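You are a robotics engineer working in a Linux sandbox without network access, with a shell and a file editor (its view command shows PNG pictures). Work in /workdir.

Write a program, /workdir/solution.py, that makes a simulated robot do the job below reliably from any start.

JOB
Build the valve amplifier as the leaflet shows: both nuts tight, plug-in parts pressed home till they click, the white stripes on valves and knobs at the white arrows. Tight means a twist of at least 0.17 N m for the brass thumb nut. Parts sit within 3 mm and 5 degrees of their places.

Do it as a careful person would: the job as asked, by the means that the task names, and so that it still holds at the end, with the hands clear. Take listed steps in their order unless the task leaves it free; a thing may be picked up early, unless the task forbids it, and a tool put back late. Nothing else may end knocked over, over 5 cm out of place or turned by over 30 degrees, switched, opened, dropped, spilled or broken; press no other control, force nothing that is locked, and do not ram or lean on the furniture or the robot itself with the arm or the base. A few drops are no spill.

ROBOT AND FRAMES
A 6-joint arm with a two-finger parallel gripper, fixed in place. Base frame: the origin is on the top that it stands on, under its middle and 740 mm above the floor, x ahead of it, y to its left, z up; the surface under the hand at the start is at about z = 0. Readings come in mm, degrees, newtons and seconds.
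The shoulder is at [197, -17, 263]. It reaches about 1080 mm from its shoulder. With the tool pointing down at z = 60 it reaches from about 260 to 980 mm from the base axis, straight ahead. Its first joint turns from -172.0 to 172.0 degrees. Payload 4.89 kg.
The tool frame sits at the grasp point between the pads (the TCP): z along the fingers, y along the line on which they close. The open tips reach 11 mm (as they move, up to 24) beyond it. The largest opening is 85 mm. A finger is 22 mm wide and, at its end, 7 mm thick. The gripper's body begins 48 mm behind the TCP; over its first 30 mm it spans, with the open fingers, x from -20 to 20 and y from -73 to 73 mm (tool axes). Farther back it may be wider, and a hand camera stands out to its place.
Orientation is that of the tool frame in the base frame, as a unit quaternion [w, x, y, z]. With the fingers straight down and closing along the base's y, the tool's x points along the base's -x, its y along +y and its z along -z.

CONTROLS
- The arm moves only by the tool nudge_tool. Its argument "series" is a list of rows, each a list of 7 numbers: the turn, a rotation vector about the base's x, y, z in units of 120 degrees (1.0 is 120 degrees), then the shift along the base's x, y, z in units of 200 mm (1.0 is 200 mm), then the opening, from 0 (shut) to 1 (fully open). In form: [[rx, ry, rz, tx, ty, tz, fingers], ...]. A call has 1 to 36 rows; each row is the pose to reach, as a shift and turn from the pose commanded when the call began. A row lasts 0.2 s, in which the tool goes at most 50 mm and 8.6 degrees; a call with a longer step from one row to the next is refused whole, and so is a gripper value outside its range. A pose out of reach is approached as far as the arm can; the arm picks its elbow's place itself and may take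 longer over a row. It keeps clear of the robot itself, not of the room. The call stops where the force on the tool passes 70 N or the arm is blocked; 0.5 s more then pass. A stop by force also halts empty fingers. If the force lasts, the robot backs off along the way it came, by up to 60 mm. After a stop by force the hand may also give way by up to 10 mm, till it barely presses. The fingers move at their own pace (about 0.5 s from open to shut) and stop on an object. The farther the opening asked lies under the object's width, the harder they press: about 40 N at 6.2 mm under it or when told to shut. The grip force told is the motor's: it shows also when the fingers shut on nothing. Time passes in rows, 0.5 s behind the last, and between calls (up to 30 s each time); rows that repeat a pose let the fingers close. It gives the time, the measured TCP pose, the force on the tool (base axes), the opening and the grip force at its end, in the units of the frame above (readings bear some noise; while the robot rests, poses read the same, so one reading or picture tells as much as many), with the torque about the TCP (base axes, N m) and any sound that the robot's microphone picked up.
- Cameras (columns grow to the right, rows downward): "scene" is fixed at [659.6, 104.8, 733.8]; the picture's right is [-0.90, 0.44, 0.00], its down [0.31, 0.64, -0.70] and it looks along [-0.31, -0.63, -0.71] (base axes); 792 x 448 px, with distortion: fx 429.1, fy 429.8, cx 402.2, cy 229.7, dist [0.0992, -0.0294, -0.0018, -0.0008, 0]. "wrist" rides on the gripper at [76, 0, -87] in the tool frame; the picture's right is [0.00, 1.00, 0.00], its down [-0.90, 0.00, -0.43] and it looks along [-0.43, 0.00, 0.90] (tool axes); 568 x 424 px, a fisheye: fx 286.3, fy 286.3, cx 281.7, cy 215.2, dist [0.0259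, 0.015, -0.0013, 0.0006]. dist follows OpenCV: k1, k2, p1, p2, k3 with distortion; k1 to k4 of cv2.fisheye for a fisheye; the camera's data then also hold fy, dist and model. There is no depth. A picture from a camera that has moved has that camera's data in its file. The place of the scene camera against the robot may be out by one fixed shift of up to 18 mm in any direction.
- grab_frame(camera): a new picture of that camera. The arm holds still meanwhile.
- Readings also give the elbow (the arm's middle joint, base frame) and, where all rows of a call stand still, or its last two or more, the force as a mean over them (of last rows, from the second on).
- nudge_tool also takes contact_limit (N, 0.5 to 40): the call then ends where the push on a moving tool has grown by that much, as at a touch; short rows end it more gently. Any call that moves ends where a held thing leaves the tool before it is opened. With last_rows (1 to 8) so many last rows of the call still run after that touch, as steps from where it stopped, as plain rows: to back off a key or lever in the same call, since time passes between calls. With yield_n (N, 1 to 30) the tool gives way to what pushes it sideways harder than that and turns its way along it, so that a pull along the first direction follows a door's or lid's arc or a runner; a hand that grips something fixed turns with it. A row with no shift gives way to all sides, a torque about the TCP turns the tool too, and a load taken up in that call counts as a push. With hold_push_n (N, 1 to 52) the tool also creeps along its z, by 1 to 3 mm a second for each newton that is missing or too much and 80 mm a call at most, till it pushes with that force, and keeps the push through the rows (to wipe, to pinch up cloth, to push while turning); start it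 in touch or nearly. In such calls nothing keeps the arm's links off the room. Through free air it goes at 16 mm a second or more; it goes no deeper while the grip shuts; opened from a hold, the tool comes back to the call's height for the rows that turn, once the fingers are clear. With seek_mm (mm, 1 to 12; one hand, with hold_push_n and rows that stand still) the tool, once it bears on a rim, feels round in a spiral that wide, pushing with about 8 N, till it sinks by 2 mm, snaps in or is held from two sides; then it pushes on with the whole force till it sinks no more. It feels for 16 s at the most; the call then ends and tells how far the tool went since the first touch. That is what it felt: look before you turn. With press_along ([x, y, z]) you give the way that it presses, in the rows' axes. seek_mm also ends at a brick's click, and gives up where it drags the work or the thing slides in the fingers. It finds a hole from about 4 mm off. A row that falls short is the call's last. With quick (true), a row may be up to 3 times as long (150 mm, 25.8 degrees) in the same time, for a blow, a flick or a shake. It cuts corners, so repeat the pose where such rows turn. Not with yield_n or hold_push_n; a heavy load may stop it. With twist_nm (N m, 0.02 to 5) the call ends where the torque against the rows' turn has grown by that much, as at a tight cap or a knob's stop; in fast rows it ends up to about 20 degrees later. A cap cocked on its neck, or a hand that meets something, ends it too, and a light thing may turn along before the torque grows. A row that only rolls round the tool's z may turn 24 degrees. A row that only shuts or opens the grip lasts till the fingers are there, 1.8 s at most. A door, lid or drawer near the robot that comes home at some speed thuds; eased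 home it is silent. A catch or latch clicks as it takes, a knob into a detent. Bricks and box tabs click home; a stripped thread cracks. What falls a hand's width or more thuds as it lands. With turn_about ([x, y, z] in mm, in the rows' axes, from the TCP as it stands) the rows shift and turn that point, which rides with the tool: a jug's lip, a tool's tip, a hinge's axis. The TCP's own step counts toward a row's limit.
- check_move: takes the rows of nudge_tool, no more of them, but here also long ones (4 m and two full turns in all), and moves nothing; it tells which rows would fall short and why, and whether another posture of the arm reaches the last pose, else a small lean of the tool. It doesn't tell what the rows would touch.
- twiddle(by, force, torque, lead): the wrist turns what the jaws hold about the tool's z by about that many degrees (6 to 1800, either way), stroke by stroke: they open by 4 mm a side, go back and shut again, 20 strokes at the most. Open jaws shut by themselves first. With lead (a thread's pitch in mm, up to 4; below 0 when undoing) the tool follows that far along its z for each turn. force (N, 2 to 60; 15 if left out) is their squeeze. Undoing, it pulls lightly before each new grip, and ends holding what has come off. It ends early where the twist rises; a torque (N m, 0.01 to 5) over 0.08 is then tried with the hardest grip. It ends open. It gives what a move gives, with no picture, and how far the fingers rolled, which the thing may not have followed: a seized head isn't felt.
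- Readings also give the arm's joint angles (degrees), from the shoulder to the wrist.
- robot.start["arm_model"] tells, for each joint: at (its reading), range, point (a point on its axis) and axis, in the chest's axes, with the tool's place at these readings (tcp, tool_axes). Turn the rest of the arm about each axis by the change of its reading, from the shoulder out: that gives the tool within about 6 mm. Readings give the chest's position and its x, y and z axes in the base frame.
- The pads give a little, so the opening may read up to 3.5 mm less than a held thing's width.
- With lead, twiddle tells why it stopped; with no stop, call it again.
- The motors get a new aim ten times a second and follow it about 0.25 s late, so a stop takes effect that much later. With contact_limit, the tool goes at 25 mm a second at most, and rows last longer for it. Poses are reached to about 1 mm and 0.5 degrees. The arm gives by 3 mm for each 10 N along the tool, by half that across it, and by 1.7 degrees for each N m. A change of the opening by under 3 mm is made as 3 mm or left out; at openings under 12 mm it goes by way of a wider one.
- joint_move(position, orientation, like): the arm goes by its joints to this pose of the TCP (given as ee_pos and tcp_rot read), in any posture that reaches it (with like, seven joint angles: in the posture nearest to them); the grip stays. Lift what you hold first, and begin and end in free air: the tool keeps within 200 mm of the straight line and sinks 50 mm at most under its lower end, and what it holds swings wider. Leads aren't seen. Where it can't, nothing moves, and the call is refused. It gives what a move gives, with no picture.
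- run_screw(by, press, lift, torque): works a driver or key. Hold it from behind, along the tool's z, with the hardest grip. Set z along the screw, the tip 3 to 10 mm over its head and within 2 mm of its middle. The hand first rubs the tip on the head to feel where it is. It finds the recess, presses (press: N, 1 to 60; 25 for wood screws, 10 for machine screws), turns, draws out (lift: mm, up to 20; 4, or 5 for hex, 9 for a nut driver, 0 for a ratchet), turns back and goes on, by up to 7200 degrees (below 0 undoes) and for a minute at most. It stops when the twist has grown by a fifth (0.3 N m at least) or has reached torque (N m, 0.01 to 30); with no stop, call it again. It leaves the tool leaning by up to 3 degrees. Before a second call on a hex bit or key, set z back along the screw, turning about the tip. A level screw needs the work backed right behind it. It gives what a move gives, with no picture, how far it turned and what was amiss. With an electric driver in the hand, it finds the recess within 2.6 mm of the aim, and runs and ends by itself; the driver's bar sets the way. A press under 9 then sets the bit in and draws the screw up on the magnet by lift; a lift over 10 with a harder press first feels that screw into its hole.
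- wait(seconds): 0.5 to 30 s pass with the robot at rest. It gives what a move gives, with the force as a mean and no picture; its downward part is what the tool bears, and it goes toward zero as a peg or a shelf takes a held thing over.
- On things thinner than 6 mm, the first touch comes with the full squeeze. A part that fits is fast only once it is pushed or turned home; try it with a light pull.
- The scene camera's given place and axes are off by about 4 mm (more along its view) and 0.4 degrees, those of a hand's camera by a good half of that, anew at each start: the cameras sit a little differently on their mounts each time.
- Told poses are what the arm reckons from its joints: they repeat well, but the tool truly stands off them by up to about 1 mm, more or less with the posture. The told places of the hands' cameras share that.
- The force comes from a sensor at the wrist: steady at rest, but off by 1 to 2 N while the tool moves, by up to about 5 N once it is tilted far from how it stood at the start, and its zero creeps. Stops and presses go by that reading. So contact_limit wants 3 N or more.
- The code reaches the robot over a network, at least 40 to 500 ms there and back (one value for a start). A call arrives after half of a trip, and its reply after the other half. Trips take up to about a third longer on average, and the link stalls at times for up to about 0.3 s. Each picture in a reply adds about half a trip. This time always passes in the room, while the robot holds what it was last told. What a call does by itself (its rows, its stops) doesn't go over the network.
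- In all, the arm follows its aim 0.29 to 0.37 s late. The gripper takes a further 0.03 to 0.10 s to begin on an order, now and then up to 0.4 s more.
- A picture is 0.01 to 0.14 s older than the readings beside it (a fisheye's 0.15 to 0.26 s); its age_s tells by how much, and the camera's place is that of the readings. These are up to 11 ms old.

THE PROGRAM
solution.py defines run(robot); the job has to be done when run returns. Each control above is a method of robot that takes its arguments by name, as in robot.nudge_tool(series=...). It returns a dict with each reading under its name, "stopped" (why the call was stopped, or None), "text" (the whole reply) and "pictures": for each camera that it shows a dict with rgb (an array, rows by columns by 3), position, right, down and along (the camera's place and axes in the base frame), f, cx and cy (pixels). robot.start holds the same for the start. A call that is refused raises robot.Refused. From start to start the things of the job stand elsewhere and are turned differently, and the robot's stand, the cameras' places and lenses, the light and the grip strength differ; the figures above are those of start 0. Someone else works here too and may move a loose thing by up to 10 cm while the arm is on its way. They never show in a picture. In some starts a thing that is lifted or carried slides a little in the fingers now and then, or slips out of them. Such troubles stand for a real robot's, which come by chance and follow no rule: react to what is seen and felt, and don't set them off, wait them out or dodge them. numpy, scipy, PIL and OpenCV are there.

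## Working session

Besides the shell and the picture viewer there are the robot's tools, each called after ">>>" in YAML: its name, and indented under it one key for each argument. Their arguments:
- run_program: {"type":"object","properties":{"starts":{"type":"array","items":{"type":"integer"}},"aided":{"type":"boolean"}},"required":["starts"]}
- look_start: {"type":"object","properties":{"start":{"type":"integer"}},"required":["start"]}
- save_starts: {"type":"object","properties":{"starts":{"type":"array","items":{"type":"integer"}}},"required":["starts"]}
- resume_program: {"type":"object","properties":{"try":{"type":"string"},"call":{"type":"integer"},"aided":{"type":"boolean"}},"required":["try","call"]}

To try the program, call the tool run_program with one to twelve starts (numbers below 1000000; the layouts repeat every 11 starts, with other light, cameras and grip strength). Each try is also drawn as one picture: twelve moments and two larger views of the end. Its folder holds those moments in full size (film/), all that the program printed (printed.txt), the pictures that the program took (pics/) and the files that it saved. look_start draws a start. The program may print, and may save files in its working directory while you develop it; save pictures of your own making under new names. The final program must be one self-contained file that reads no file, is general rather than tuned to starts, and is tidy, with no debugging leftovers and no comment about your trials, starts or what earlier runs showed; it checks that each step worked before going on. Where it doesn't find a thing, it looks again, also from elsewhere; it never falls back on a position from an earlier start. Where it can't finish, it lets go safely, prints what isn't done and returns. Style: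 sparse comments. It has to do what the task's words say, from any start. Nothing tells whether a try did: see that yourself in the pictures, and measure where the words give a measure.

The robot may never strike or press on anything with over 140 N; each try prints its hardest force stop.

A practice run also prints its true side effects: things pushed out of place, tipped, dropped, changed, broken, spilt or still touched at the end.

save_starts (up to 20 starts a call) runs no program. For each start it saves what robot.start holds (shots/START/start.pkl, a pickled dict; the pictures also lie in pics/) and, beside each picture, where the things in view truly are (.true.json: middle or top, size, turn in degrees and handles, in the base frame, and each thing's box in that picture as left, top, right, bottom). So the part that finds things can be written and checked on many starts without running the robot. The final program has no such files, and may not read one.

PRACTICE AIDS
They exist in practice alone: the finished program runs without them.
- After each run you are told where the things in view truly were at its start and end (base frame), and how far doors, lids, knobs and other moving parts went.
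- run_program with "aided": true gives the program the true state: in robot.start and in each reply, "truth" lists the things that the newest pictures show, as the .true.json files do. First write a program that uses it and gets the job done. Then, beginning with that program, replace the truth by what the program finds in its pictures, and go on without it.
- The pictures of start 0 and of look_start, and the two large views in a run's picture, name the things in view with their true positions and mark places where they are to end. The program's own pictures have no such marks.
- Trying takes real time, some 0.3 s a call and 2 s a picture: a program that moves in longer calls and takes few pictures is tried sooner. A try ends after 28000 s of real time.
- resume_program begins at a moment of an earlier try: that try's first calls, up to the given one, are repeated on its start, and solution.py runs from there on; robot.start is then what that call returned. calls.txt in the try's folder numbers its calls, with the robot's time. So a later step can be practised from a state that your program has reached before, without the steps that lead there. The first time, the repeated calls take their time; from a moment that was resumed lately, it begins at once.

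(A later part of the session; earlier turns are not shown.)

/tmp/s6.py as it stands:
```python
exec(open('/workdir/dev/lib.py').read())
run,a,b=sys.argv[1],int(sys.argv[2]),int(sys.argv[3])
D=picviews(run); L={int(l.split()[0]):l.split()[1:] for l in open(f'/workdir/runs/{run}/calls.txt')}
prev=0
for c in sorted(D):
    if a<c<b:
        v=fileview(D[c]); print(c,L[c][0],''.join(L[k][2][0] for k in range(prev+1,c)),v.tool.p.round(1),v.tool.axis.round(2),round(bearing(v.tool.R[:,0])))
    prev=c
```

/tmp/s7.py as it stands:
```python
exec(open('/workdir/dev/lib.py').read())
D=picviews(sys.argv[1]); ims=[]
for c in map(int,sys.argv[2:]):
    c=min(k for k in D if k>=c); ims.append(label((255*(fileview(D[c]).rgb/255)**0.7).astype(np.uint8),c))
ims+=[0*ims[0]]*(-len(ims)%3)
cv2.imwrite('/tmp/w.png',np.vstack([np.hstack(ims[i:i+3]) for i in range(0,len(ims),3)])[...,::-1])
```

```bash
cd /workdir && cat src/i_find.py src/j_measure.py src/h_bench.py
```

```text
# ---------------------------------------------------------------- finding parts

class Part:
    def __init__(self, kind, foot, axis=Z, score=0.0, stripe=None):
        self.kind, self.foot, self.axis, self.score = kind, np.array(foot, float), np.array(axis, float), score
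        self.stripe, self.attempts = stripe, 0

    def moved(self, by):
        return Part(self.kind, by.world(self.foot), by.R @ self.axis, self.score, None if self.stripe is None else by.R @ self.stripe)

    def reversed(self):
        return Part(self.kind, self.foot + self.axis * self.kind.length, -self.axis, self.score)

    @property
    def middle(self):
        return self.foot + self.axis * self.kind.length / 2

    @property
    def upright(self):
        return self.axis[2] > 0.99999

    @property
    def level(self):
        return abs(self.axis[2]) > 0.99999

    @property
    def frame(self):
        """Its x points to the stripe; without one it lies in the upright plane through the axis."""
        side = self.stripe if self.stripe is not None else X if abs(self.axis[2]) > 0.997 else Z
        y = unit(np.cross(self.axis, side))
        return Frame(self.foot, np.stack([np.cross(y, self.axis), y, self.axis], -1))

    def hull(self):
        ring = heading(np.arange(0, 360, 30.0))
        return self.frame.world(np.concatenate([radius * ring + height * Z for radius, height in self.kind.corners if radius >= 0]))

    def solids(self):
        kind = self.kind
        return [Drum(self.frame, r, low, kind.length if i == len(kind.drums) - 1 else high) for i, (r, low, high, _) in enumerate(kind.drums)]


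class Sight:
    """A view weighed against what should lie behind the parts in it."""

    def __init__(self, view, bench):
        self.view, self.eye, self.open = view, view.eye.p, view.free
        self.logs = Layer(np.log(view.smooth() + 25), 3.2, 5.65)
        rows, cols = view.free.shape
        rays = view.rays(np.stack(np.meshgrid(np.arange(0.5, cols, 2), np.arange(0.5, rows, 2)), -1))
        to_table = np.where(rays[..., 2] < -0.05, -self.eye[2] / np.minimum(rays[..., 2], -0.05), 9000)
        hits = np.array([to_table] + [block.hit_by(self.eye, rays) for block in bench.blocks()])
        points = self.eye + rays * hits.min(0)[..., None]
        table = (hits.argmin(0) == 0) & (bench.inland(points) > 0)
        dark, foam = hits.argmin(0) == 2, np.zeros_like(table)
        if bench.foam:
            dark |= hits.argmin(0) == len(hits) - 1
            foam = (hits.argmin(0) == len(hits) - 1) & (points[..., 2] > 19.9) & (norm(points[..., None, :] - bench.foam.world(NESTS)).min(-1) > 11)

        def full(image):
            return cv2.resize(np.float32(image), (cols, rows), interpolation=cv2.INTER_NEAREST)

        self.depth = np.uint16(cv2.dilate(full(hits.min(0)), None) + 0.5)
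        table, foam, dark = [cv2.erode(full(mask), np.ones((7, 7))) > 0 for mask in (table, foam, dark)]
        self.plain, tone = np.uint8(table | dark), tones(view) - bench.tone
        like = {paint: likeness(tone, paint) for paint in PAINTS}
        ground = np.select([table, foam, dark], [np.maximum(like[TABLE], like[SHADE]), like[FOAM], np.maximum(like[FOAM], like[BLACK])],
                           np.max([like[paint] for paint in (TABLE, SHADE, FOAM, BLACK, GLASS, STEEL, RUST, WHITE)], 0))
        for metal in (STEEL, BRASS):
            like[metal] = np.maximum(like[metal], np.where(tone[..., 0] > 0.08, like[WHITE], -99))
        self.odds = {paint: Layer(like[paint] - np.maximum(ground, 2.5), -3, 3) for paint in range(BLACK, WHITE)}

    def claim(self, parts):
        """Leaves out what these parts cover."""
        self.open = self.view.free.copy()
        ring = heading(np.arange(0, 360, 30.0))
        for part in parts:
            for solid in part.solids():
                rims = [(solid.radius + 1) * ring + (solid.middle + end * solid.half) * Z for end in (-1, 1)]
                points = solid.frame.world(np.concatenate(rims))
                if (self.view.eye.local(points)[:, 2] > 10).all():
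                    cv2.fillConvexPoly(self.open, cv2.convexHull(np.int32(np.round(self.view.project(points)))), 0)

    def shows(self, points, pixels):
        return sample(self.open, pixels) * (norm(points - self.eye) < sample(self.depth, pixels) + 6)


def match(kind, feet, axes, sights, samples=96, edges=True):
    """How well parts at these poses explain the colours and the edges in the pictures."""
    if kind.skin is None:
        kind.prepare()
    sums = np.zeros((4, len(feet)))
    middles = feet + axes * kind.length / 2
    for sight in sights:
        view = sight.view
        centre = view.project(middles)
        i = np.nonzero((np.abs(centre - view.K[:2, 2]) < view.K[:2, 2] + 15).all(-1))[0]
        if not len(i):
            continue
        weight = np.minimum(300 / norm(middles[i] - sight.eye), 1.5) ** 2
        frames, eyes, index = facing(kind, feet[i], axes[i], sight.eye)
        if samples:
            points, paints = frames.world(kind.skin[0][index, :samples]), kind.skin[1][index, :samples]
            pixels = view.project(points)
            shown = sight.shows(points, pixels)
            odds = sum((paints == paint) * sight.odds[paint].at(pixels) for paint in np.unique(paints))
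            sums[:2, i] += weight * [(odds * shown).mean(1), (shown * (0.4 + 0.6 * sample(sight.plain, pixels))).mean(1)]
        if edges:
            points, tangents, _ = kind.outline(eyes)
            points, ahead = frames.world(points), frames.world(points + 0.1 * tangents)
            pixels = view.project(points)
            shown = sight.shows(points, pixels) * kind.shown[index] / kind.shown[index].sum(1, keepdims=True)
            along = 0.8 * unit(view.project(ahead) - pixels)
            across, lengthwise = [norm(sight.logs.at(pixels + d) - sight.logs.at(pixels - d)) for d in (along[..., ::-1] * [1, -1], along)]
            sums[2:, i] += weight * [(np.log((across + 0.06) / (0.7 * lengthwise + 0.06)) * shown).sum(1), shown.sum(1)]
    return sums[0] / (sums[1] + 0.15), sums[2] / (sums[3] + 0.15)


def rating(part, sights):
    colour, edge = match(part.kind, part.foot[None], part.axis[None], sights)
    return colour[0] + 3 * edge[0]


def climb(rate, starts, spreads, rounds, tries):
    """Random hill climbing from several starts at once; `rate` scores rows of parameters."""
    rng, best = np.random.default_rng(0), np.array(starts, float)
    for k in range(rounds):
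        steps = rng.standard_normal((len(best), tries // 2, best.shape[1])) * spreads * 0.72 ** k
        trials = best[:, None] + np.concatenate([steps, -steps, 0 * steps[:, :1]], 1)
        scores = rate(trials.reshape(-1, best.shape[1])).reshape(len(best), -1)
        order = np.argsort(-scores, 1)[:, :3]
        best = np.einsum('k,nkd->nd', [0.6, 0.25, 0.15], np.take_along_axis(trials, order[..., None], 1))
    return best, rate(best)


def unsupported(kind, feet, axes, bench):
    """How far parts at these poses float above what could bear them, or sink into it."""
    lying = np.sqrt(np.maximum(1 - axes[:, 2] ** 2, 0))
    gaps = [feet[:, 2] + axes[:, 2] * z - r * lying for r, low, high, _ in kind.drums for z in (low, high)]
    if kind.domed:
        gaps.append(feet[:, 2] + axes[:, 2] * kind.drums[-1][2] - kind.drums[-1][0])
    radius = min(kind.drums[-1][0], kind.length / 2)
    core = feet + axes * np.linspace(radius, kind.length - radius, 4)[:, None, None]
    gaps += [block.distance(core).min(0) - radius for block in bench.blocks()]
    return np.abs(np.min(gaps, 0))


def refine(parts, bench, sights, spread, free, rounds=8):
    """Fits parts of one kind to the pictures: sliding them level, or with all their freedom."""
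    kind = parts[0].kind

    def posed(rows):
        axes = unit(rows[:, 3:] / kind.length * 2)
        return rows[:, :3] - axes * kind.length / 2, axes

    def rate(rows):
        colour, edge = match(kind, *posed(rows), sights, 48)
        return colour + 3 * edge - (0.15 * np.maximum(unsupported(kind, *posed(rows), bench) - 2, 0) if free else 0)

    spreads = spread * (np.array([1, 1, 1, 1.2, 1.2, 1.2]) if free else np.array([1, 1, 0, 0, 0, 0]))
    rows, scores = climb(rate, [np.r_[part.middle, part.axis * kind.length / 2] for part in parts], spreads, rounds, 36 if free else 14)
    return [Part(kind, foot, axis, score) for foot, axis, score in zip(*posed(rows), scores)]


def rests(kind, bench, toppled):
    """The ways in which a part may rest: tilt, height of its middle, and the cells where it may."""
    cells, half = bench.cells, kind.length / 2
    over_chassis = chassis_box(bench.chassis).distance(cells + 30 * Z) < 0
    foam = bench.foam_box().distance(cells + 10 * Z) if bench.foam else np.full(cells.shape[:2], 999)
    table = (bench.margin > 0) & ~over_chassis & (foam > 0) & bench.in_reach(cells) & (PEDESTAL.distance(cells) > 0)
    ways = [(0, half, table)] + [(0, half + 20, foam < 0)] * (not kind.domed)
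    if toppled:
        ways += [(90, kind.radius - 1, table), (90, kind.radius + 19, foam < 0)]
        if not kind.domed and kind not in TWO_WAY:
            ways += [(180, half, table), (180, half + 20, foam < 0)]
        if kind.length > 2 * kind.radius:
            near = (foam < 0) | table & ((foam < 50) | (chassis_box(bench.chassis).distance(cells + 30 * Z) < 50))
            ways += [(t, half * np.cos(np.radians(t)) + 0.6 * kind.radius * np.sin(np.radians(t)), near) for t in (45, 70)]
    return ways


def leaders(scores, points, count):
    """The indices of the best scores, with no more than a sixth of them from one patch of the table."""
    order = np.argsort(-scores)
    patches = np.round(points[order, :2] / 60) @ [1, 1000]
    grouped, rank = np.argsort(patches, kind='stable'), np.zeros(len(order), int)
    rank[grouped] = np.arange(len(order)) - np.searchsorted(patches[grouped], patches[grouped])
    return order[rank < count // 6][:count]


def search(kind, bench, sights, near=None, within=0, toppled=False):
    """The likeliest poses of a part of that kind, best first."""
    paints = [drum[3] for drum in kind.drums if drum[3] != OPEN] + [paint for _, paint in kind.face if paint == STEEL]
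    hints = [np.any([sight.odds[paint].above(0.3) for paint in paints], 0) * sight.open for sight in sights]
    area = np.ones(bench.margin.shape, bool) if near is None else norm(bench.cells[..., :2] - near[:2]) < within
    middles, axes = [], []
    if kind.nest and bench.foam:
        middles.append(bench.foam.world(NESTS) + (kind.nest - 20 + kind.length / 2) * Z)
        middles[0] = middles[0][np.ones(6, bool) if near is None else norm(middles[0][:, :2] - near[:2]) < within]
        axes.append(np.tile(Z, (len(middles[0]), 1)))
    for tilt, height, allowed in rests(kind, bench, toppled):
        share, allowed = np.zeros(area.shape, np.float32), allowed & area
        if allowed.any():
            share[allowed] = mean_over([sight.view for sight in sights], hints, bench.cells[allowed] + height * Z)[0]
        if kind is RING:
            share = cv2.dilate(share, np.ones((7, 7)))
        allowed = allowed & (share > (0.35 if tilt % 180 else 0.3))
        spots = bench.cells[allowed][leaders(share[allowed], bench.cells[allowed], 900)] + height * Z
        ways = turn(Z, np.arange(0, 360, 15.0)) @ turn(Y, float(tilt)) @ Z if tilt % 180 else [Z * (1 - tilt / 90)]
        middles.append(np.repeat(spots, len(ways), 0))
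        axes.append(np.tile(ways, (len(spots), 1)))
    middles, axes = np.concatenate(middles), np.concatenate(axes)
    for samples in (10, 48):
        if not len(middles):
            return []
        batches = np.array_split(np.arange(len(axes)), 1 + len(axes) * samples // 50000)
        scores = np.hstack([match(kind, middles[i] - axes[i] * kind.length / 2, axes[i], sights, samples, samples > 10) for i in batches])
        order = leaders(scores[0] + 1.5 * scores[1] + 0.3 * (np.abs(axes[:, 2]) > 0.99), middles, 2400)
        middles, axes = middles[order], axes[order]
    seeds = []
    for middle, axis in zip(middles, axes):
        if len(seeds) < 8 and all(norm(middle - seed.middle) > 20 or axis @ seed.axis < 0.6 for seed in seeds):
            seeds.append(Part(kind, middle - axis * kind.length / 2, axis))
    found = []
    for free in (False, True):
        group = [seed for seed in seeds if seed.level != free]
        found += refine(group, bench, sights, 3, free) if group else []
    return sorted(found, key=oddness)


def oddness(part):
    """Ranks poses: a tilted one has to fit the pictures better than a level one, and a nearly level one far better."""
    return -part.score + 0.1 * (part.axis[2] < 0) + (not part.level) * (0.4 + 0.5 * (abs(part.axis[2]) > 0.9))


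def tell_apart(part, sights):
    """The rectifier and a power valve differ only in their bases and lengths."""
    if part.kind not in (RECTIFIER, POWER):
        return part
    return max([Part(kind, part.foot, part.axis, part.score, part.stripe) for kind in (RECTIFIER, POWER)], key=lambda twin: rating(twin, sights))


def take_stock(bench, sights, kinds, near=None, within=0):
    """Adds the parts of these kinds that the bench still lacks; among many kinds, the standing ones first."""
    for toppled, kind in [(False, kind) for kind in kinds if len(kinds) > 1] + [(True, kind) for kind in kinds]:
        while bench.lacks(kind):
            for sight in sights:
                sight.claim(bench.parts + bench.fitted)
            found = search(kind, bench, sights, near, within, toppled or kind.domed)
            found = [tell_apart(part, sights) for part in found if part.score > LIKELY + 0.8 * (not toppled)]
            found = [part for part in found if bench.lacks(part.kind)
                     and not any(part.kind is ghost.kind and norm(part.middle - ghost.middle) < 12 for ghost in bench.ghosts)]
            if not found:
                break
            bench.parts.append(found[0])


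BY_PLAINNESS = [TRANSFORMER, CAPACITOR, FUSE, NUT, RING, RECTIFIER, POWER, KNOB, PLATE, DRIVER]
LIKELY = 2.4


# ---------------------------------------------------------------- measuring a part

SLIDE, TUMBLE = np.array([5.0, 5, 0, 0, 0, 0]), np.array([5, 5, 3, 5, 5, 5])


def trace(part, views, spreads, reaches, axes=np.eye(3)):
    """Fits a part to its edges; `spreads` tell how far it may shift along and tip about the axes. Also gives the share that fits."""
    kind, state = part.kind, np.zeros(6)
    pivot = part.foot + part.axis * min(kind.tips + 8, kind.length)

    def motion(state):
        R = Rotation.from_rotvec(axes @ (state * spreads)[3:], degrees=True).as_matrix()
        return Frame(pivot + axes @ (state * spreads)[:3] - R @ pivot, R)

    def misfit(state):
        by = motion(state)
        errors = np.concatenate([dot(view.project(by.world(p)) - pixels, normals) for view, p, pixels, normals in edges]) / scale
        return np.r_[np.sign(errors) * np.sqrt(np.log1p(errors ** 2)), 2 * state]

    for reach in reaches:
< truncated lines 281-290 >
...nd]), pixels[found], normals[found]))
        fit = least_squares(misfit, state, max_nfev=15)
        state = fit.x
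    return part.moved(motion(state)), (np.abs(fit.fun[:-6]) < 1).sum() / total


def stripe_in(part, view):
    """How plainly this view shows the white stripe, and its direction."""
    frame, angles = part.frame, np.arange(0, 360, 1.0)
    ring, white, ridges = heading(angles) @ frame.R.T, np.log(view.smooth().min(-1) + 15), []
    for radius, height in part.kind.stripe:
        points = np.array([frame.p + height * frame.axis + radius * (turn(frame.axis, k * 200 / radius) @ ring.T).T for k in (0, -1, 1)])
        levels = sample(white, view.project(points))
        ridges.append((levels[0] - levels[1:].max(0)) * (levels.min(0) > 0))
    sight = unit(view.eye.p - frame.p - 20 * frame.axis)
    if part.kind.domed:
        plain = np.clip((ring @ unit(sight - frame.axis * (sight @ frame.axis)) - 0.3) / 0.5, 0, 1) * (between(sight, frame.axis) > 24)
    else:
        plain = sight @ frame.axis > 0.15
    strength = np.min(ridges, 0) * plain
    level = np.mean(ridges, 0) * (np.abs(wrap(angles - strength.argmax())) < 14)
    way = unit(np.maximum(level - 0.3 * level.max(), 0) @ ring)
    return strength.max(), way if part.kind.domed else stripe_run(part, view, way)


def stripe_run(part, view, way):
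    """The direction of a stripe on a flat top, by a line through its middle."""
    radii, offsets = np.arange(3, 12.1, 0.5), np.arange(-3, 3.01, 0.1)
    for _ in range(2):
        across = np.cross(part.axis, way)
        points = part.foot + part.kind.length * part.axis + radii[:, None, None] * way + offsets[:, None] * across
        levels = sample(view.smooth().min(-1), view.project(points))
        weights = np.maximum(levels - (levels.max(1) + np.percentile(levels, 25, 1))[:, None] / 2, 0)
        way = unit(way + across * np.polyfit(radii, weights @ offsets / (weights.sum(1) + 1e-6), 1)[0])
    return way


def find_stripe(part, views, play=SLIDE / 3):
    """The direction of the white stripe, or None; in each view it is taken from the middle that this view shows."""
    seen = [stripe_in(trace(part, [view], play, (3, 2, 1.5))[0], view) for view in views]
    strength, best = max(seen, key=lambda entry: entry[0])
    return unit(sum(weight ** 2 * way for weight, way in seen if weight > 0.15 and between(way, best) < 10)) if strength > 0.22 else None


def held_stripe(part, view):
    """The stripe of a part in the hand, by what is known and by this view, which is believed where they differ plainly."""
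    seen = find_stripe(part, [view], SLIDE / (10 if part.kind.domed else 3))
    log('   stripe seen', None if seen is None else wrap(bearing(seen) - bearing(part.stripe)))  #dbg
    if seen is None or between(seen, part.stripe) > 35:
        return part.stripe
    return seen if between(seen, part.stripe) > 3.5 * part.kind.domed else unit(part.stripe + seen)


def face_evidence(part, views):
    """From -1 to 1: whether a knob's top shows the stripe, and whether a nut's top or a plate's underside is plain."""
    side = -1 if part.kind is PLATE else 1
    views = [view for view in views if side * unit(view.eye.p - part.middle) @ part.axis > 0.25]
    if not views or part.kind not in (KNOB, NUT, PLATE):
        return 0.0
    if part.kind is KNOB:
        return np.clip(max(stripe_in(part, view)[0] for view in views) / 0.15 - 1, -1, 1)
    radii, height = (np.arange(5.5, 9.6), NUT.length) if part.kind is NUT else (np.arange(5.5, 16, 2), 0)
    face = part.frame.world(height * Z + radii[:, None, None] * heading(np.arange(0, 360, 12.0)))
    levels = [np.log(sample(view.smooth(), view.project(face)).mean(-1) + 25) for view in views]
    busy = max(np.percentile(np.abs(np.diff(level, axis=0)), 90) for level in levels)
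    log('   busy', busy)  #dbg
    return np.clip(2 - busy / 0.03, -1, 1)


def reconsider(part, bench, sights):
    """The pose that close views show, among all those that a part at about this place may have."""
    part = tell_apart(refine([part], bench, sights, 2.5, not part.level)[0], sights)
    kind, views = part.kind, [sight.view for sight in sights]
    found = search(kind, bench, sights, part.middle, 25, True) + refine([part], bench, sights, 1.5, True)
    level = sorted([rival for rival in [part, *found] if rival.level], key=oddness)[:1]
    tilted = sorted([rival for rival in found if abs(rival.axis[2]) < 0.985], key=oddness)[:1]
    rivals = level + tilted
    if kind not in TWO_WAY:
        rivals += [refine([rival.reversed()], bench, sights, 2, not rival.level)[0] for rival in rivals if not (kind.domed and rival.level)]

    def judged(rival):
        rival, share = trace(rival, views, SLIDE if rival.level else TUMBLE, (3, 1.5))
        rival.score, floating = rating(rival, sights), unsupported(kind, rival.foot[None], rival.axis[None], bench)[0]
        doubt = 0.2 * max(floating - 2, 0) * (not rival.level) - face_evidence(rival, views)
        log('   rival', rival.axis, rival.score, share, doubt, oddness(rival) - 4 * share + doubt)  #dbg
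        return oddness(rival) - 4 * share + doubt, rival

    part = min(map(judged, rivals), key=lambda entry: entry[0])[1] if rivals else part
    return part.reversed() if kind in TWO_WAY and part.axis[2] < 0 else part


def trace_held(held, view):
    """The held part in the tool frame as the view shows it: slid down, or else a little off to the side, and perhaps turned."""
    part, across = held.moved(view.tool), view.tool.R[:, 1]
    axes = np.stack([np.cross(across, Z), across, Z], -1)
    fits = [trace(part.moved(Frame(-drop * Z)), [view], np.array([0.01, 1, 3, 0.1, 1, 0.01]), (4, 2, 1.5), axes) for drop in (0, 3, 6, 9)]
    slid, _ = max(fits, key=lambda fit: fit[1] + 0.08 * (fit is fits[0]))
    if (part.middle - slid.middle)[2] > 1.6:
        part.foot += (slid.middle - part.middle) * Z
    else:
        part.foot += (trace(part, [view], np.array([1, 1, 0.01, 0.01, 0.01, 0.01]), (3, 1.5), axes)[0].middle - part.middle) / 2
    if part.stripe is not None:
        part.stripe = held_stripe(part, view)
    return part.moved(view.tool.inverse())


# ---------------------------------------------------------------- what stays on the table

TABLE_SIZE, FOAM_SIZE = np.array([650.0, 450.0]), np.array([95.0, 58.5, 20.0])
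NESTS = np.array([(x, y, 20) for x in (-70, 0, 70) for y in (-34, 34)], float)
CELL, TALLEST = 4.0, 106.0


def chassis_box(chassis):
    return Box(chassis, (-157, -98, 0), (158, 93, 62))


def mean_over(views, images, points, blocks=()):
    """The mean of what the views show at these points, and how many of them see each."""
    total = seen = 0
    for view, image in zip(views, images):
        pixels = view.project(points)
        clear = sample(view.free, pixels)
        for block in blocks:
            clear = clear * (block.hit_by(view.eye.p, unit(points - view.eye.p)) > norm(points - view.eye.p))
        total, seen = total + sample(image, pixels) * clear, seen + clear
    return total / np.maximum(seen, 0.5), seen


def table_tone(chassis, views):
    x, y = grid(np.arange(-400, 401, 15), np.arange(-400, 401, 15))
    points = chassis.world(np.c_[x, y, 0 * x][(np.abs(x) > 200) | (np.abs(y) > 140)])
    found = np.concatenate([sample(tones(view), view.project(points))[sample(view.free, view.project(points)) > 0] for view in views])
    return np.float32([*np.median(found[found[:, 0] > np.median(found[:, 0])], 0)[:3], 0])


def find_leaflet(chassis, views):
    """The leaflet leans 30 degrees back; it is found by the print on it, matched between pairs of views."""
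    sift = cv2.SIFT_create(1500)
    marks = []
    for view in views:
        grey = cv2.resize(cv2.cvtColor(view.rgb, cv2.COLOR_RGB2GRAY), None, fx=1.5, fy=1.5)
        keys, notes = sift.detectAndCompute(grey, cv2.resize(view.free, grey.shape[::-1]))
        if len(keys) > 10:
            marks.append((view.eye.p, view.rays((np.array([key.pt for key in keys]) + 0.5) / 1.5 - 0.5), notes))
    points = [np.zeros((0, 3))]
    for i, (a, rays_a, notes_a) in enumerate(marks):
        for b, rays_b, notes_b in marks[:i]:
            pairs = [(m.queryIdx, m.trainIdx) for m, n in cv2.BFMatcher().knnMatch(notes_a, notes_b, 2) if m.distance < 0.8 * n.distance]
            if pairs:
                u, v = rays_a[np.array(pairs)[:, 0]], rays_b[np.array(pairs)[:, 1]]
                n = np.cross(u, v)
                ahead = dot(np.cross(b - a, v), n) / (dot(n, n) + 1e-9)
                good = (np.abs(unit(n) @ (b - a)) < 2.5) & (norm(n) > 0.12) & (ahead > 50) & (ahead < 800)
                points.append((a + u * ahead[:, None])[good])
    points = np.concatenate(points)
    points = points[(points[:, 2] > 12) & (points[:, 2] < 280) & (chassis_box(chassis).distance(points) > 45) & (PEDESTAL.distance(points) > 30)]
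    best = (11, None)
    for yaw in np.arange(0, 360, 1.0):
        depth = points @ heading(yaw) + points[:, 2] * np.tan(np.radians(30))
        near = np.abs(depth[:, None] - depth[::max(1, len(depth) // 200)]) < 3
        if len(depth) and near.sum(0).max() > best[0]:
            on = near[:, near.sum(0).argmax()]
            best = (on.sum(), Frame(heading(yaw) * np.median(depth[on]), turn(Z, yaw) @ turn(Y, -30.0)), points[on])
    if best[1] is None:
        return None
    _, sheet, points = best
    across = np.sort(sheet.local(points)[:, 1])
    first = across[np.argmax(np.searchsorted(across, across + 415) - np.arange(len(across)))]
    last = across[across <= first + 415][-1]
    return Box(sheet, (-30, min(first, last - 415) - 6, 0), (2, max(last, first + 415) + 6, 304))


def find_oblong(evidence, cells, half, weigh, holding=()):
    """The score and pose of an oblong on a map; `weigh` rates cells by how far inside it they lie. It holds some points well inside."""
    reach = int(np.hypot(*half) / CELL) + 8
    spot, best = np.stack(np.meshgrid(*[np.arange(-reach, reach + 1) * CELL] * 2), -1), (-np.inf, None)
    for yaw in np.arange(0, 180, 1.0):
        axes = turn(Z, yaw)[:2, :2]
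        match = cv2.filter2D(np.float32(evidence), -1, np.float32(weigh((half - np.abs(spot @ axes)).min(-1))), borderType=cv2.BORDER_CONSTANT)
        for point in holding:
            match[(np.abs((cells - point)[..., :2] @ axes) > half - 60).any(-1)] = -1e6
        if match.max() > best[0]:
            row, col = np.unravel_index(match.argmax(), match.shape)
            a, b = match[row, col - 1:col + 2], match[row - 1:row + 2, col]
            nudge = [(m[0] - m[-1]) / (2 * (m[0] + m[-1] - 2 * m.max()) - 1e-6) if len(m) == 3 else 0 for m in (a, b)]
            best = (match.max(), Frame(cells[row, col] + CELL * np.r_[nudge, 0], turn(Z, yaw)))
    return best


def relief(views, cells, blocks):
    """How much brighter than its surroundings each cell is in all the views."""
    total = count = 0
    for view in views:
        level, seen = mean_over([view], [np.log(view.smooth().mean(-1) + 10)], cells, blocks)
        seen = cv2.erode(np.float32(seen > 0), np.ones((9, 9)))
        total, count = total + seen * np.clip((level - cv2.blur(level, (7, 7))) / 0.03, -1, 1), count + seen
    return total / (count + 1)


class Bench:
    """What is known of the table and the things on it."""

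    def __init__(self, chassis, views):
        self.chassis, self.fitted = chassis, []
        self.chart(views)

    def chart(self, views):
        """Finds the leaflet, the table's outline and the foam, and forgets the loose parts."""
        chassis, self.parts, self.ghosts, self.foam = self.chassis, [], [], None
        self.tone, self.leaflet = table_tone(chassis, views), find_leaflet(chassis, views)
        ticks = np.arange(-920, 920, CELL)
        self.cells = chassis.p + np.stack([*np.meshgrid(ticks, ticks), np.zeros((len(ticks),) * 2)], -1)
        paints = [np.uint8(np.argmax([likeness(tone, paint) for paint in PAINTS] + [np.full_like(tone[..., 0], 3)], 0))
                  for tone in (tones(view) - self.tone for view in views)]
        share, seen = mean_over(views, (np.float32(paint <= SHADE) for paint in paints), self.cells, self.blocks())
        _, self.table = find_oblong((share - 0.5) * (seen > 0.5) + 4 * relief(views, self.cells, self.blocks()), self.cells, TABLE_SIZE,
                                    lambda depth: np.interp(depth, [-30, -5, 5, 30], [0, -1, 1, 0.03]), (SHOULDER, chassis.p))
        self.margin = self.inland(self.cells)
        share, seen = mean_over(views, (np.float32(paint == FOAM) for paint in paints), self.cells + 20 * Z, self.blocks())
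        score, foam = find_oblong(np.where(seen > 0.5, share * (self.margin > 0) * (seen > 1.5) - 0.25, 0.05), self.cells, FOAM_SIZE[:2] - 3,
                                  lambda depth: np.clip(depth / CELL + 0.5, 0, 1))
        log('foam score', score * CELL ** 2 / FOAM_SIZE[0] / FOAM_SIZE[1])  #dbg
        self.foam = foam if score > 0.7 * FOAM_SIZE[0] * FOAM_SIZE[1] / CELL ** 2 else None

    @staticmethod
    def in_reach(points):
        return norm(points[..., :2] - SHOULDER[:2]) < 1150

    def inland(self, points):
        """How far these points lie from the table's edge."""
        return (TABLE_SIZE - np.abs(self.table.local(points)[..., :2])).min(-1)

    def walls(self):
        """A wall stands behind the table and the leaflet, and one may stand near either end."""
        front = np.sign(self.leaflet.frame.R[:, 0] @ self.table.R[:, 1]) if self.leaflet else 0
        low, high = (-TABLE_SIZE[1] + 20 - 500 * (front < 0), TABLE_SIZE[1] - 20 + 500 * (front > 0))
        along = self.table.local(SHOULDER)[0]
        return Walls(Box(self.table, (min(-TABLE_SIZE[0] - 20, along - 280), low, -3000), (max(TABLE_SIZE[0] + 20, along + 280), high, 3000)))

    def loose(self, kind):
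        return [part for part in self.parts if part.kind is kind]

    def lacks(self, kind):
        return sum(part.kind is kind for part in self.parts + self.fitted) < len(kind.seats)

    def foam_box(self):
        return Box(self.foam, FOAM_SIZE * [-1, -1, 0], FOAM_SIZE)

    def blocks(self):
        return [chassis_box(self.chassis), PEDESTAL] + [self.leaflet] * bool(self.leaflet) + ([self.foam_box()] if self.foam else [])

    def obstacles(self, without=None):
        solids = [solid for part in self.parts + self.fitted if part is not without for solid in part.solids()]
        return [self.walls(), *self.blocks(), *fittings(self.chassis), *solids]

    def skyline(self, point):
        """The height at which the hand and its load may travel over this point."""
        tops = [part.middle[2] + part.kind.length / 2 for part in self.parts + self.fitted if norm((part.middle - point)[:2]) < 150]
        return max([TALLEST] + tops) + 22

    def move_chassis(self, chassis):
        self.fitted = [part.moved(chassis @ self.chassis.inverse()) for part in self.fitted]
        self.chassis = chassis

    def covers(self):
        return [solid for part in self.fitted for solid in part.solids()]
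```

```bash
cd /workdir && ls runs | tail -14; cat runs/029_start200/printed.txt; grep -n -i "fuse" runs/029_start200/*.txt | head -20 | cut -c1-250; ls runs/029_start200; cat src/k_plan.py
```

```text
028_start107
029_start200
029_start201
029_start202
029_start203
029_start204
029_start205
029_start206
029_start207
029_start208
029_start209
029_start210
030_start209
031_start209
Trying again: the fuse carrier has been moved.
Trying again: the fuse carrier has been moved.
Trying again: the fuse carrier has been moved.
Trying again: the fuse carrier has been moved.
runs/029_start200/printed.txt:1:Trying again: the fuse carrier has been moved.
runs/029_start200/printed.txt:2:Trying again: the fuse carrier has been moved.
runs/029_start200/printed.txt:3:Trying again: the fuse carrier has been moved.
runs/029_start200/printed.txt:4:Trying again: the fuse carrier has been moved.
calls.txt
film
film.png
pics
printed.txt
solution.py
# ---------------------------------------------------------------- planning

SPINS = np.arange(0, 360, 15.0)


def below(height):
    return Box(Frame([0, 0, 0]), (-3000, -3000, -500), (3000, 3000, height))


def around(obstacles, point, reach=330):
    """The obstacles that matter to a hand near this point, without those that stand right under or over it."""
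    return [thing for thing in obstacles if not isinstance(thing, Drum) or 4 < norm((thing.frame.p - point)[:2]) < reach]


def load_balls(held):
    kind = held.kind
    radius = min(kind.radius, kind.length / 2)
    ring = (kind.radius - radius) * heading(np.arange(0, 360, 60.0)) if kind.radius > radius else np.zeros((1, 3))
    points = (np.linspace(radius, kind.length - radius, 4)[:, None, None] * Z + ring).reshape(-1, 3)
    return np.c_[held.frame.world(points), np.full(len(points), radius + 2)]


def lifted(tool, height, load=None):
    """The tool pose straight above, with the hand and its load at that height or higher."""
    balls = hand_balls(25) if load is None else np.vstack([hand_balls(25), load])
    lowest = (tool.world(balls[:, :3])[..., 2] - balls[:, 3]).min(-1)
    return tool.shifted(np.maximum(height - lowest, 0)[..., None] * Z)


def survey_poses(chassis, count, obstacles, done):
    """Tool poses that see the most of the table that earlier views have seen the least of."""
    x, y = grid(np.arange(-780, 781, 40), np.arange(-780, 781, 40))
    cells = chassis.p + np.c_[x, y, 0 * x]
    cells = cells[(np.hypot(x, y) < (760 if done else 640)) & Bench.in_reach(cells) & (PEDESTAL.distance(cells) > 0)]

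    def sees(eyes):
        c = (cells - eyes.p[..., None, :]) @ eyes.R
        up, side = np.degrees(np.arctan2(-c[..., 1], c[..., 2])), np.degrees(np.arctan2(c[..., 0], np.hypot(c[..., 1], c[..., 2])))
        return ((up < 38) & (np.abs(side) < 47) & ((up > -7) | (up > -30) & (np.abs(side) < 15))) * np.minimum(430 / norm(c), 1.2) ** 1.5

    worth = np.interp(norm(cells - chassis.p), [350, 640], [1, 0.35]) * np.prod([1 - 0.5 * sees(view.eye) for view in done], 0)
    x, y, yaw = grid(np.arange(-480, 481, 60), np.arange(-480, 481, 60), [90, 135, 180, 225, 270])
    p = chassis.p + np.c_[x, y, 345 + 0 * x]
    poses = Frame(p, downward(bearing(p - SHOULDER) + yaw))[np.hypot(x, y) < (500 if done else 370)]
    poses = poses[clearance(poses, 85, obstacles).min(0) > 15]
    good, chosen = sees(poses @ CAMERA), []
    for _ in range(count):
        chosen.append((good @ worth).argmax())
        worth = worth * (1 - 0.5 * good[chosen[-1]])
        good[norm((poses @ CAMERA).p - (poses @ CAMERA).p[chosen[-1]]) < 70] = 0
    return [poses[i] for i in chosen]


def viewpoint(arm, obstacles, target, slant, distance, earlier=(), side=None):
    """A tool pose that sees the target about so many degrees off the vertical, and from a new side or the given one."""
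    yaw, pitch, far = grid(SPINS, [-40, -28, -16, -4, 10, 24], distance * np.array([1, 1.2, 1.5, 1.9]))
    poses = aimed(target, yaw, pitch, far)
    eyes = (poses @ CAMERA).p
    sight = unit(eyes - target)
    q = joints(poses)
    cost = (np.abs(between(sight, Z) - slant) / 8 + 5 * np.log(far / distance) + 9 * arm.shunned(poses)
            + norm((q - joints(arm.pose)) * [2, 1, 1, 1, 1, 1]) / 120)
    if side is not None:
        cost = cost + between(unit(sight * [1, 1, 0]), side) / 4
    for view in earlier:
        cost = cost + 5 * np.maximum(1 - between(sight, unit(view.eye.p - target)) / (1.5 * slant + 15), 0)
    line = target + sight[:, None] * np.arange(25, 200, 9.0)[:, None]
    obstacles = around(obstacles, target, 400)
    cost = cost + 6 * (np.min([thing.distance(line).min(-1) for thing in obstacles], 0) < 6)
    for group in np.array_split(np.argsort(cost), 8):
        room, ease, _ = clearance(poses[group], 85, obstacles + [below(TALLEST)])
        free = (room > 18) & (ease > 8)
        if free.any():
            return poses[group[free.argmax()]]
    raise Setback('no place to look from')


class Grasps:
    """Ways to hold a part across a given width, as tool poses in its frame.

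    The fingers lean by `pitch` from the part's axis; their tips lie `aside` of that axis and at a `height` above the foot.
    `back` is how far the open hand withdraws, `tilt` how far from upright the part is to be let go.
    """

    def __init__(self, kind, width, gap, rows):
        self.kind, self.width, self.gap, self.opening, self.rows = kind, width, gap, width + gap, np.array(rows, float)
        self.spin, self.pitch, aside, height, self.tilt, self.cost = self.rows.T
        R, lean = downward(self.spin, self.pitch), np.radians(self.pitch)
        self.tools = Frame(aside[..., None] * heading(self.spin) + height[..., None] * Z - tip_reach(width) * R[..., 2], R)
        self.back = (10 + np.maximum((kind.length - height) * np.cos(lean), -height * np.cos(lean))
                     + aside * np.sin(lean) + kind.radius * np.abs(np.sin(lean)))

    def __getitem__(self, i):
        return Grasps(self.kind, self.width, self.gap, self.rows[i])


def holds(kind, radius, pitch, tilt):
    """Places for the fingertips (aside, height) where the pads bite at that radius and the part can be set down; their cost."""
    aside, height = grid(np.arange(-15, 15.1, 1.0), np.arange(-12, kind.length + 12, 1 + kind.length // 40))
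    sin, cos = np.sin(np.radians(pitch)), np.cos(np.radians(pitch))

    def inside(points, half, deepest):
        a, h = points[:, 0] - aside[:, None], points[:, 1] - height[:, None]
        return np.min([half - np.abs(a * cos + h * sin), h * cos - a * sin, deepest - h * cos + a * sin], 0)

    sides = np.array([(r, z) for r, low, high, _ in kind.drums for z in np.arange(low + 0.4, high, 0.8)])
    line, wider = sides[sides[:, 0] == radius] * [0, 1], sides[sides[:, 0] > radius][::2]
    bite, fouls = inside(line, 11, 30), np.zeros(len(aside), bool)
    for share in (-1, 0, 1) if len(wider) else ():
        fouls |= inside(np.c_[share * np.sqrt(wider[:, 0] ** 2 - radius ** 2), wider[:, 1]], 12, 45).max(1) > -1
    fouls |= (inside(kind.corners, 26, 999) > 0).any(1, where=(kind.corners[:, 1] - height[:, None]) * cos > 60)
    up = np.array([-np.sign(pitch) * np.sin(np.radians(tilt)), np.cos(np.radians(tilt))])
    spare = np.c_[aside, height] @ up - 11 * abs(up @ [cos, sin]) - (kind.corners @ up).min()
    cost = (9 / np.clip(bite.max(1), 0.1, 8) + 8 / np.clip((bite > 0.5).sum(1), 1, 14) + np.maximum(2.5 - spare, 0) / 3
            + np.abs(line[bite.argmax(1), 1] - kind.balance) / 40)
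    return np.c_[aside, height, cost][(bite.max(1) > 2.2) & (spare > 0.5) & ~fouls]


def loose_grasps(part, radius, gap, ways):
    """The firmest grasps that keep the fingertips off the ground, for each way (pitch, tilt, cost) and each side."""
    kind, up, rows = part.kind, part.frame.R.T @ Z, []
    rolls = np.arange(-37.5, 38, 7.5)
    spins = SPINS if part.level else np.r_[rolls, rolls + 180] + bearing(up)
    ground = kind.corners @ [norm(up[:2]), up[2]]
    for pitch, tilt, extra in ways:
        pads = holds(kind, radius, pitch, tilt)
        for spin, R in zip(spins, downward(spins, pitch)):
            slant = between(R[:, 2], -up)
            spare = (pads[:, :2] @ [heading(spin) @ up, up[2]] - 11 * abs(R[:, 0] @ up) - (radius + gap / 2 + 7) * abs(R[:, 1] @ up)
                     - ground.min())
            cost = (pads[:, 2] + extra + np.maximum(3 - spare, 0) / 2 + max(slant - 45, 0) / 8 + 4 * abs(R[:, 1] @ up) + (13 - gap) / 3)
            zones = np.where((spare > 1.2) & (slant < 71), pads[:, 1] // 24 * (kind.length > 40), np.nan)
            for zone in np.unique(zones[np.isfinite(zones)]):
                i = np.where(zones == zone, cost, np.inf).argmin()
                rows.append((spin, pitch, *pads[i, :2], tilt, cost[i]))
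    return Grasps(kind, 2 * radius, gap, np.reshape(rows, (-1, 6)))


def approach(tool, grasp, skyline):
    """The poses by which the open hand comes to a tool pose."""
    near = tool.shifted(-np.multiply(grasp.back, tool.axis.T).T)
    return [lifted(near, skyline), near, tool]


def effort(arm, tools, grasps, obstacles, skyline):
    """The cost of working at these tool poses: tight room and joints near their ends; infinite where the hand doesn't fit."""
    room, ease, lowest = clearance(tools, grasps.opening, obstacles)
    cost = np.where((room > 0.3) & (ease > -22) & (lowest > 0.4), 0.0, np.inf)
    i = np.nonzero(cost == 0)[0]
    if len(i):
        over, near, tools = [poses[i] for poses in approach(tools, grasps, skyline)]
        path = [tools.shifted(9 * Z), tools.shifted(35 * Z), lifted(tools, skyline + 20), near, near.shifted(40 * Z), over]
        room, ease_above, _ = np.min([clearance(poses, grasps.opening, obstacles) for poses in path], 0)
        ease, roll = np.minimum(ease[i], ease_above), np.abs(joints(tools)[:, 5])
        tight = np.maximum(11 - room, 0) ** 2 / 9 + np.maximum(6 - ease, 0) / 4 + 4 * (ease < 1) + np.maximum(roll - 155, 0) / 8
        cost[i] = np.where((room > 1) & (ease > -22), tight + 6 * arm.shunned(tools) + roll / (40 if grasps.kind is NUT else 300), np.inf)
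    return cost


def plan_direct(arm, bench, part, seat):
    """The cheapest way straight to the seat: cost, grasp, and the part's frame on the seat."""
    kind, best = part.kind, (np.inf, None, None)
    here, there = [around(bench.obstacles(part), point) for point in (part.middle, seat.p)]
    for pitch in (0,) if kind in (NUT, RING) else (0, 10, -10, 20, -20, 32, -32, 45, -45):
        aside, height = np.clip(pitch / 5, -6, 6) * np.cos(np.radians(pitch)), kind.tips + 11 * abs(np.sin(np.radians(pitch)))
        for gap in (13, 7):
            extra = abs(pitch) * (0.4 if kind.length < 30 else 0.15) + (13 - gap) / 3
            if extra >= best[0]:
                continue
            grasps = Grasps(kind, kind.width, gap, [(spin, pitch, aside, height, 0, 0) for spin in SPINS])
            take = effort(arm, part.frame @ grasps.tools, grasps, here, bench.skyline(part.middle))
            put = effort(arm, seat @ grasps.tools, grasps, there, bench.skyline(seat.p))
            if kind.stripe:
                stripe_shown = np.cos(np.radians(SPINS)) * np.sin(np.radians(27 - 0.85 * pitch))
                take = put = (take + put + np.clip(40 * (0.48 - stripe_shown) + np.abs(wrap(SPINS)) / 12, 0, 9) * kind.domed) / 2
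            if take.min() + put.min() + extra < best[0]:
                spun = Frame([0, 0, 0], turn(Z, SPINS[put.argmin()] - SPINS[take.argmin()]))
                best = (take.min() + put.min() + extra, grasps[take.argmin()], seat @ spun)
    return best


def free_spots(bench, part):
    """Open places on the table, in easy reach."""
    cells = bench.cells[::5, ::5].reshape(-1, 3)
    cells = cells[(bench.inland(cells) > 60) & (np.abs(norm((cells - SHOULDER)[:, :2]) - 630) < 200)]
    room = np.min([thing.distance(cells + 12 * Z) for thing in bench.obstacles(part)], 0)
    cost = (np.maximum(120 - room, 0) + np.maximum(170 - bench.inland(cells), 0) * 0.7 + norm(cells - bench.chassis.p) / 25
            + np.abs(norm((cells - SHOULDER)[:, :2]) - 620) / 15 + 999 * (room < 55))
    spots = []
    for cell in cells[np.argsort(cost)]:
        if len(spots) < 5 and all(norm(cell - spot) > 90 for spot in spots):
            spots.append(cell)
    return spots


def plan_aside(arm, bench, part, grasp, spots):
    """Where to set down a part in this grasp: the cost and its frame there. It is laid only so that it can be stood up next."""
    kind, best = grasp.kind, (np.inf, None)
    R = turn(Z, SPINS) @ turn(Y, np.sign(grasp.pitch) * grasp.tilt) @ turn(Z, -grasp.spin)
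    height = -(kind.corners @ heading(90 - grasp.tilt)[:2]).min()
    righting = Grasps(kind, grasp.width, 13, (0, -52, 0, kind.balance, 0, 0))
    for rank, spot in enumerate(spots):
        if rank < best[0]:
            places, obstacles = Frame(spot + height * Z - kind.length / 2 * R[..., 2] * [1, 1, 0], R), around(bench.obstacles(part), spot)
            put = effort(arm, places @ grasp.tools, grasp, obstacles, bench.skyline(spot)) + rank
            if grasp.tilt == 90:
                lying = Frame(places.p, turn(Z, bearing(places.axis)) @ np.array([Z, -Y, X]).T)
                put += np.minimum(effort(arm, lying @ righting.tools, righting, obstacles, bench.skyline(spot)), 15)
                put += np.abs(wrap(bearing(places.axis) - bearing(spot - SHOULDER) - 90)) / 45
            best = min(best, (put.min(), places[put.argmin()]), key=lambda plan: plan[0])
    return best


def ways_down(part):
    """Pitch, tilt and cost of the ways to set a part down: on its foot, so that it falls on its foot, or else on its side."""
    kind, ways = part.kind, []
    for pitch in (0, 12, 22, 32, 42, 52, 62, 72, 82, 92, 102, 110, 116, 124, 132, 140, 148, 156):
        if pitch <= 72:
            ways.append((pitch, 0, pitch / 30 + max(pitch - 52, 0) / 10))
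        if kind.length < 2 * kind.radius and 6 < pitch - 46 < kind.tipping - 8:
            ways.append((pitch, pitch - 46, 2 + pitch / 25))
        elif pitch > 52 and kind is not PLATE and not part.upright:
            ways.append((pitch, 90, 18 + max(pitch - 135, 0) / 6))
    return ways + [(-pitch, tilt, cost) for pitch, tilt, cost in ways if pitch]


def plan_staging(arm, bench, part, ways):
    """The cheapest way to bring a part to an open place."""
    kind, best, options = part.kind, (np.inf, None, None), []
    obstacles, spots = around(bench.obstacles(part), part.middle), free_spots(bench, part)
    for radius in {r for r, _, _, colour in kind.drums if r > 7.5 and colour != OPEN}:
        for gap in (13, 7):
            grasps = loose_grasps(part, radius, gap, ways)
            take = grasps.cost + effort(arm, part.frame @ grasps.tools, grasps, obstacles, bench.skyline(part.middle))
            for pitch, tilt in set(zip(grasps.pitch, grasps.tilt)):
                i = np.where((grasps.pitch == pitch) & (grasps.tilt == tilt), take, np.inf).argmin()
                options.append((take[i], grasps[i]))
    for take, grasp in sorted(options, key=lambda option: option[0]):
        if take < best[0]:
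            put, place = plan_aside(arm, bench, part, grasp, spots)
            best = min(best, (take + put, grasp, place), key=lambda plan: plan[0])
    return best


def plan_drawing(arm, bench, part):
    """For a part that lies too tight for a proper grasp: the cost, any hold round it, its upright stand-in, and a shift that frees it."""
    points, obstacles, best = part.hull(), around(bench.obstacles(part), part.middle), (np.inf, None, None, None)
    foot, tall = np.r_[part.middle[:2], points[:, 2].min()], np.ptp(points[:, 2])
    lump = Part(Kind(part.kind.name, [(norm((points - foot)[:, :2]).max(), 0, tall, OPEN)], (), (), 0, 0), foot)
    shifts = 70 * heading(SPINS)
    steps = shifts[:, None] * np.linspace(0, 1, 8)[:, None]
    room = np.min([thing.distance(points + 3 * Z + steps[:, :, None]).min(-1) for thing in obstacles], 0)
    gain = np.where((room.min(1) > room[:, 0] - 1) & (bench.inland(foot + shifts) > 60), room[:, -1], -np.inf)
    pitch, off = grid([0, 12, -12, 22, -22, 32, -32, 45, -45], [-8, -4, 0, 4, 8])
    lean = np.radians(pitch)
    height = 2 + 11 * np.abs(np.sin(lean))
    aside = (off + (tall / 2 - height) * np.sin(lean)) / np.cos(lean)
    bite = (tall / 2 - height) * np.cos(lean) + aside * np.sin(lean)
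    for spin, gap in zip(*grid(np.arange(0, 360, 7.5), [11, 5])):
        width = 2 * np.abs((points - foot) @ heading(spin + 90)).max()
        rows = np.column_stack(np.broadcast_arrays(spin, pitch, aside, height, 0, np.abs(pitch) / 15 + off ** 2 / 20 + (11 - gap) / 3))
        grasps = Grasps(lump.kind, width, gap, rows[bite > 1])
        if grasps.opening < 85:
            tools = lump.frame @ grasps.tools
            cost = grasps.cost + effort(arm, tools, grasps, obstacles, bench.skyline(part.middle))
            i = cost.argmin()
            if cost[i] < best[0]:
                free = clearance(tools[i].shifted(steps.reshape(-1, 3) + 3 * Z), grasps.opening, obstacles)[:2].reshape(2, len(shifts), -1)
                score = np.where((free[0].min(1) > 0) & (free[1].min(1) > -22), gain, -np.inf)
                best = min(best, (cost[i] + (70 - score.max()) / 10, grasps[i], lump, shifts[score.argmax()]), key=lambda plan: plan[0])
    return best
```

```bash
cd /workdir && python3 /tmp/s6.py 029_start200 150 400 | head -100
```

```text
151 283.8 cnn [812.3 116.3  47.7] [-0.18 -0.   -0.98] -180
161 297.3 nnnnnnnnn [651.1 258.3 158.8] [-0.17 -0.03 -0.99] -169
163 299.0 n [651.  258.3 143.6] [-0.17 -0.03 -0.99] -169
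172 310.7 nnnnnnnn [801.2 310.2 184.6] [ 0.06  0.02 -1.  ] -165
174 316.0 n [864.3 309.7 185.2] [-0.07  0.02 -1.  ] -15
178 326.9 cnn [833.1 317.7  48.2] [-0.  0. -1.] -165
188 341.4 nnnnnnnnn [438.3 272.5 157. ] [-0. -0. -1.] -154
190 343.1 n [438.4 272.1 142. ] [ 0.    0.01 -1.  ] -154
202 493.4 nnnntttnnnn [668.9 460.4 185.4] [ 0.05  0.04 -1.  ] -135
204 498.2 n [692.3 551.3 173.9] [ 0.   -0.28 -0.96] 90
208 508.2 cnn [692.3 482.6  48. ] [-0. -0. -1.] -150
218 521.6 nnnnnnnnn [647.9 257.9 159.2] [-0.  0. -1.] -169
220 523.3 n [647.  257.6 143.2] [-0.01 -0.   -1.  ] -169
231 666.3 nnnnttnnnn [560.8 327.4 138.2] [ 0.06  0.03 -1.  ] -150
233 670.6 n [533.7 327.5 138.3] [-0.06  0.04 -1.  ] -30
236 678.9 nn [547.5 304.3 137.7] [-0.   -0.06 -1.  ] 90
238 682.9 n [ 38.  311.2 181.6] [ 0.   -0.27 -0.96] 90
240 684.9 n [  2.7 303.1 181.2] [ 0.14 -0.24 -0.96] 120
243 694.4 nn [136.2 267.1 163.3] [-0.45 -0.12 -0.88] 15
249 711.0 ccnnn [  7.1 273.3  34.5] [ 0.64 -0.63 -0.44] -45
261 735.3 nnnnnnnnnnn [830.6 208.8  45.9] [-0.22  0.38 -0.9 ] -60
267 746.1 nnnnn [848.9 192.3 186.3] [-0.05  0.05 -1.  ] -45
269 751.0 n [758.2 216.  174.8] [ 0.27 -0.   -0.96] -180
271 755.6 n [845.4 282.4 175.6] [-0.07 -0.26 -0.96] 75
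275 764.7 cnn [814.4 240.8  46.4] [ 0.31 -0.55 -0.77] 119
280 771.2 nnnn [812.  244.1 186.4] [ 0.03 -0.05 -1.  ] 120
282 776.1 n [809.5 150.5 175.6] [ 0.07  0.27 -0.96] -105
284 779.8 n [886.7 182.3 175.3] [-0.24  0.14 -0.96] -30
289 794.5 cnnn [812.9 242.6  46.5] [ 0.32 -0.57 -0.76] 119
294 801.0 nnnn [811.4 244.4 186.4] [ 0.03 -0.06 -1.  ] 120
296 805.7 n [809.9 150.  176. ] [ 0.07  0.27 -0.96] -105
298 809.5 n [886.9 182.4 175.5] [-0.23  0.14 -0.96] -30
303 824.3 cnnn [813.3 242.5  46.7] [ 0.31 -0.57 -0.76] 119
308 830.8 nnnn [811.6 244.9 186.5] [ 0.04 -0.06 -1.  ] 120
310 835.7 n [809.5 150.1 175.3] [ 0.07  0.27 -0.96] -105
312 839.4 n [887.2 182.7 175.4] [-0.24  0.14 -0.96] -30
317 854.2 cnnn [812.6 243.3  45.6] [ 0.33 -0.58 -0.74] 120
322 860.7 nnnn [810.8 245.2 185.9] [ 0.04 -0.06 -1.  ] 120
324 865.5 n [809.9 150.5 176.6] [ 0.07  0.26 -0.96] -105
326 869.2 n [887.6 182.8 175.2] [-0.24  0.14 -0.96] -30
331 884.0 cnnn [813.8 241.3  47.3] [ 0.31 -0.55 -0.78] 119
343 907.1 nnnnnnnnnnn [811.4 133.2  44.9] [-0.2  -0.76 -0.61] -105
349 918.2 nnnnn [799.4 108.6 140.3] [ 0.05  0.05 -1.  ] -135
351 923.5 n [810.  125.3 139.4] [-0.02 -0.06 -1.  ] 75
355 933.0 cnn [811.8 116.5  62. ] [-0.17  0.   -0.98] -180
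365 946.8 nnnnnnnnn [544.4 251.5 176.3] [-0.17 -0.03 -0.98] -169
367 949.8 n [544.9 251.3 128.6] [-0.17 -0.03 -0.99] -169
378 965.6 nnnnnnnnnn [673.  164.2 148.5] [ 0.06  0.   -1.  ] -180
380 970.4 n [707.6 139.6 144. ] [-0.2   0.19 -0.96] -45
384 979.9 cnn [682.4 163.5  78.6] [-0.01 -0.   -1.  ] -180
394 993.6 nnnnnnnnn [500.6 259.9 179.1] [-0.    0.01 -1.  ] -169
396 996.8 n [499.1 259.1 126.3] [ 0. -0. -1.] -169
```

```bash
cd /workdir && python3 /tmp/s7.py 029_start200 243 249 261 269 271 275 326 331 343 349 351 355
```

```text
(no output)
```

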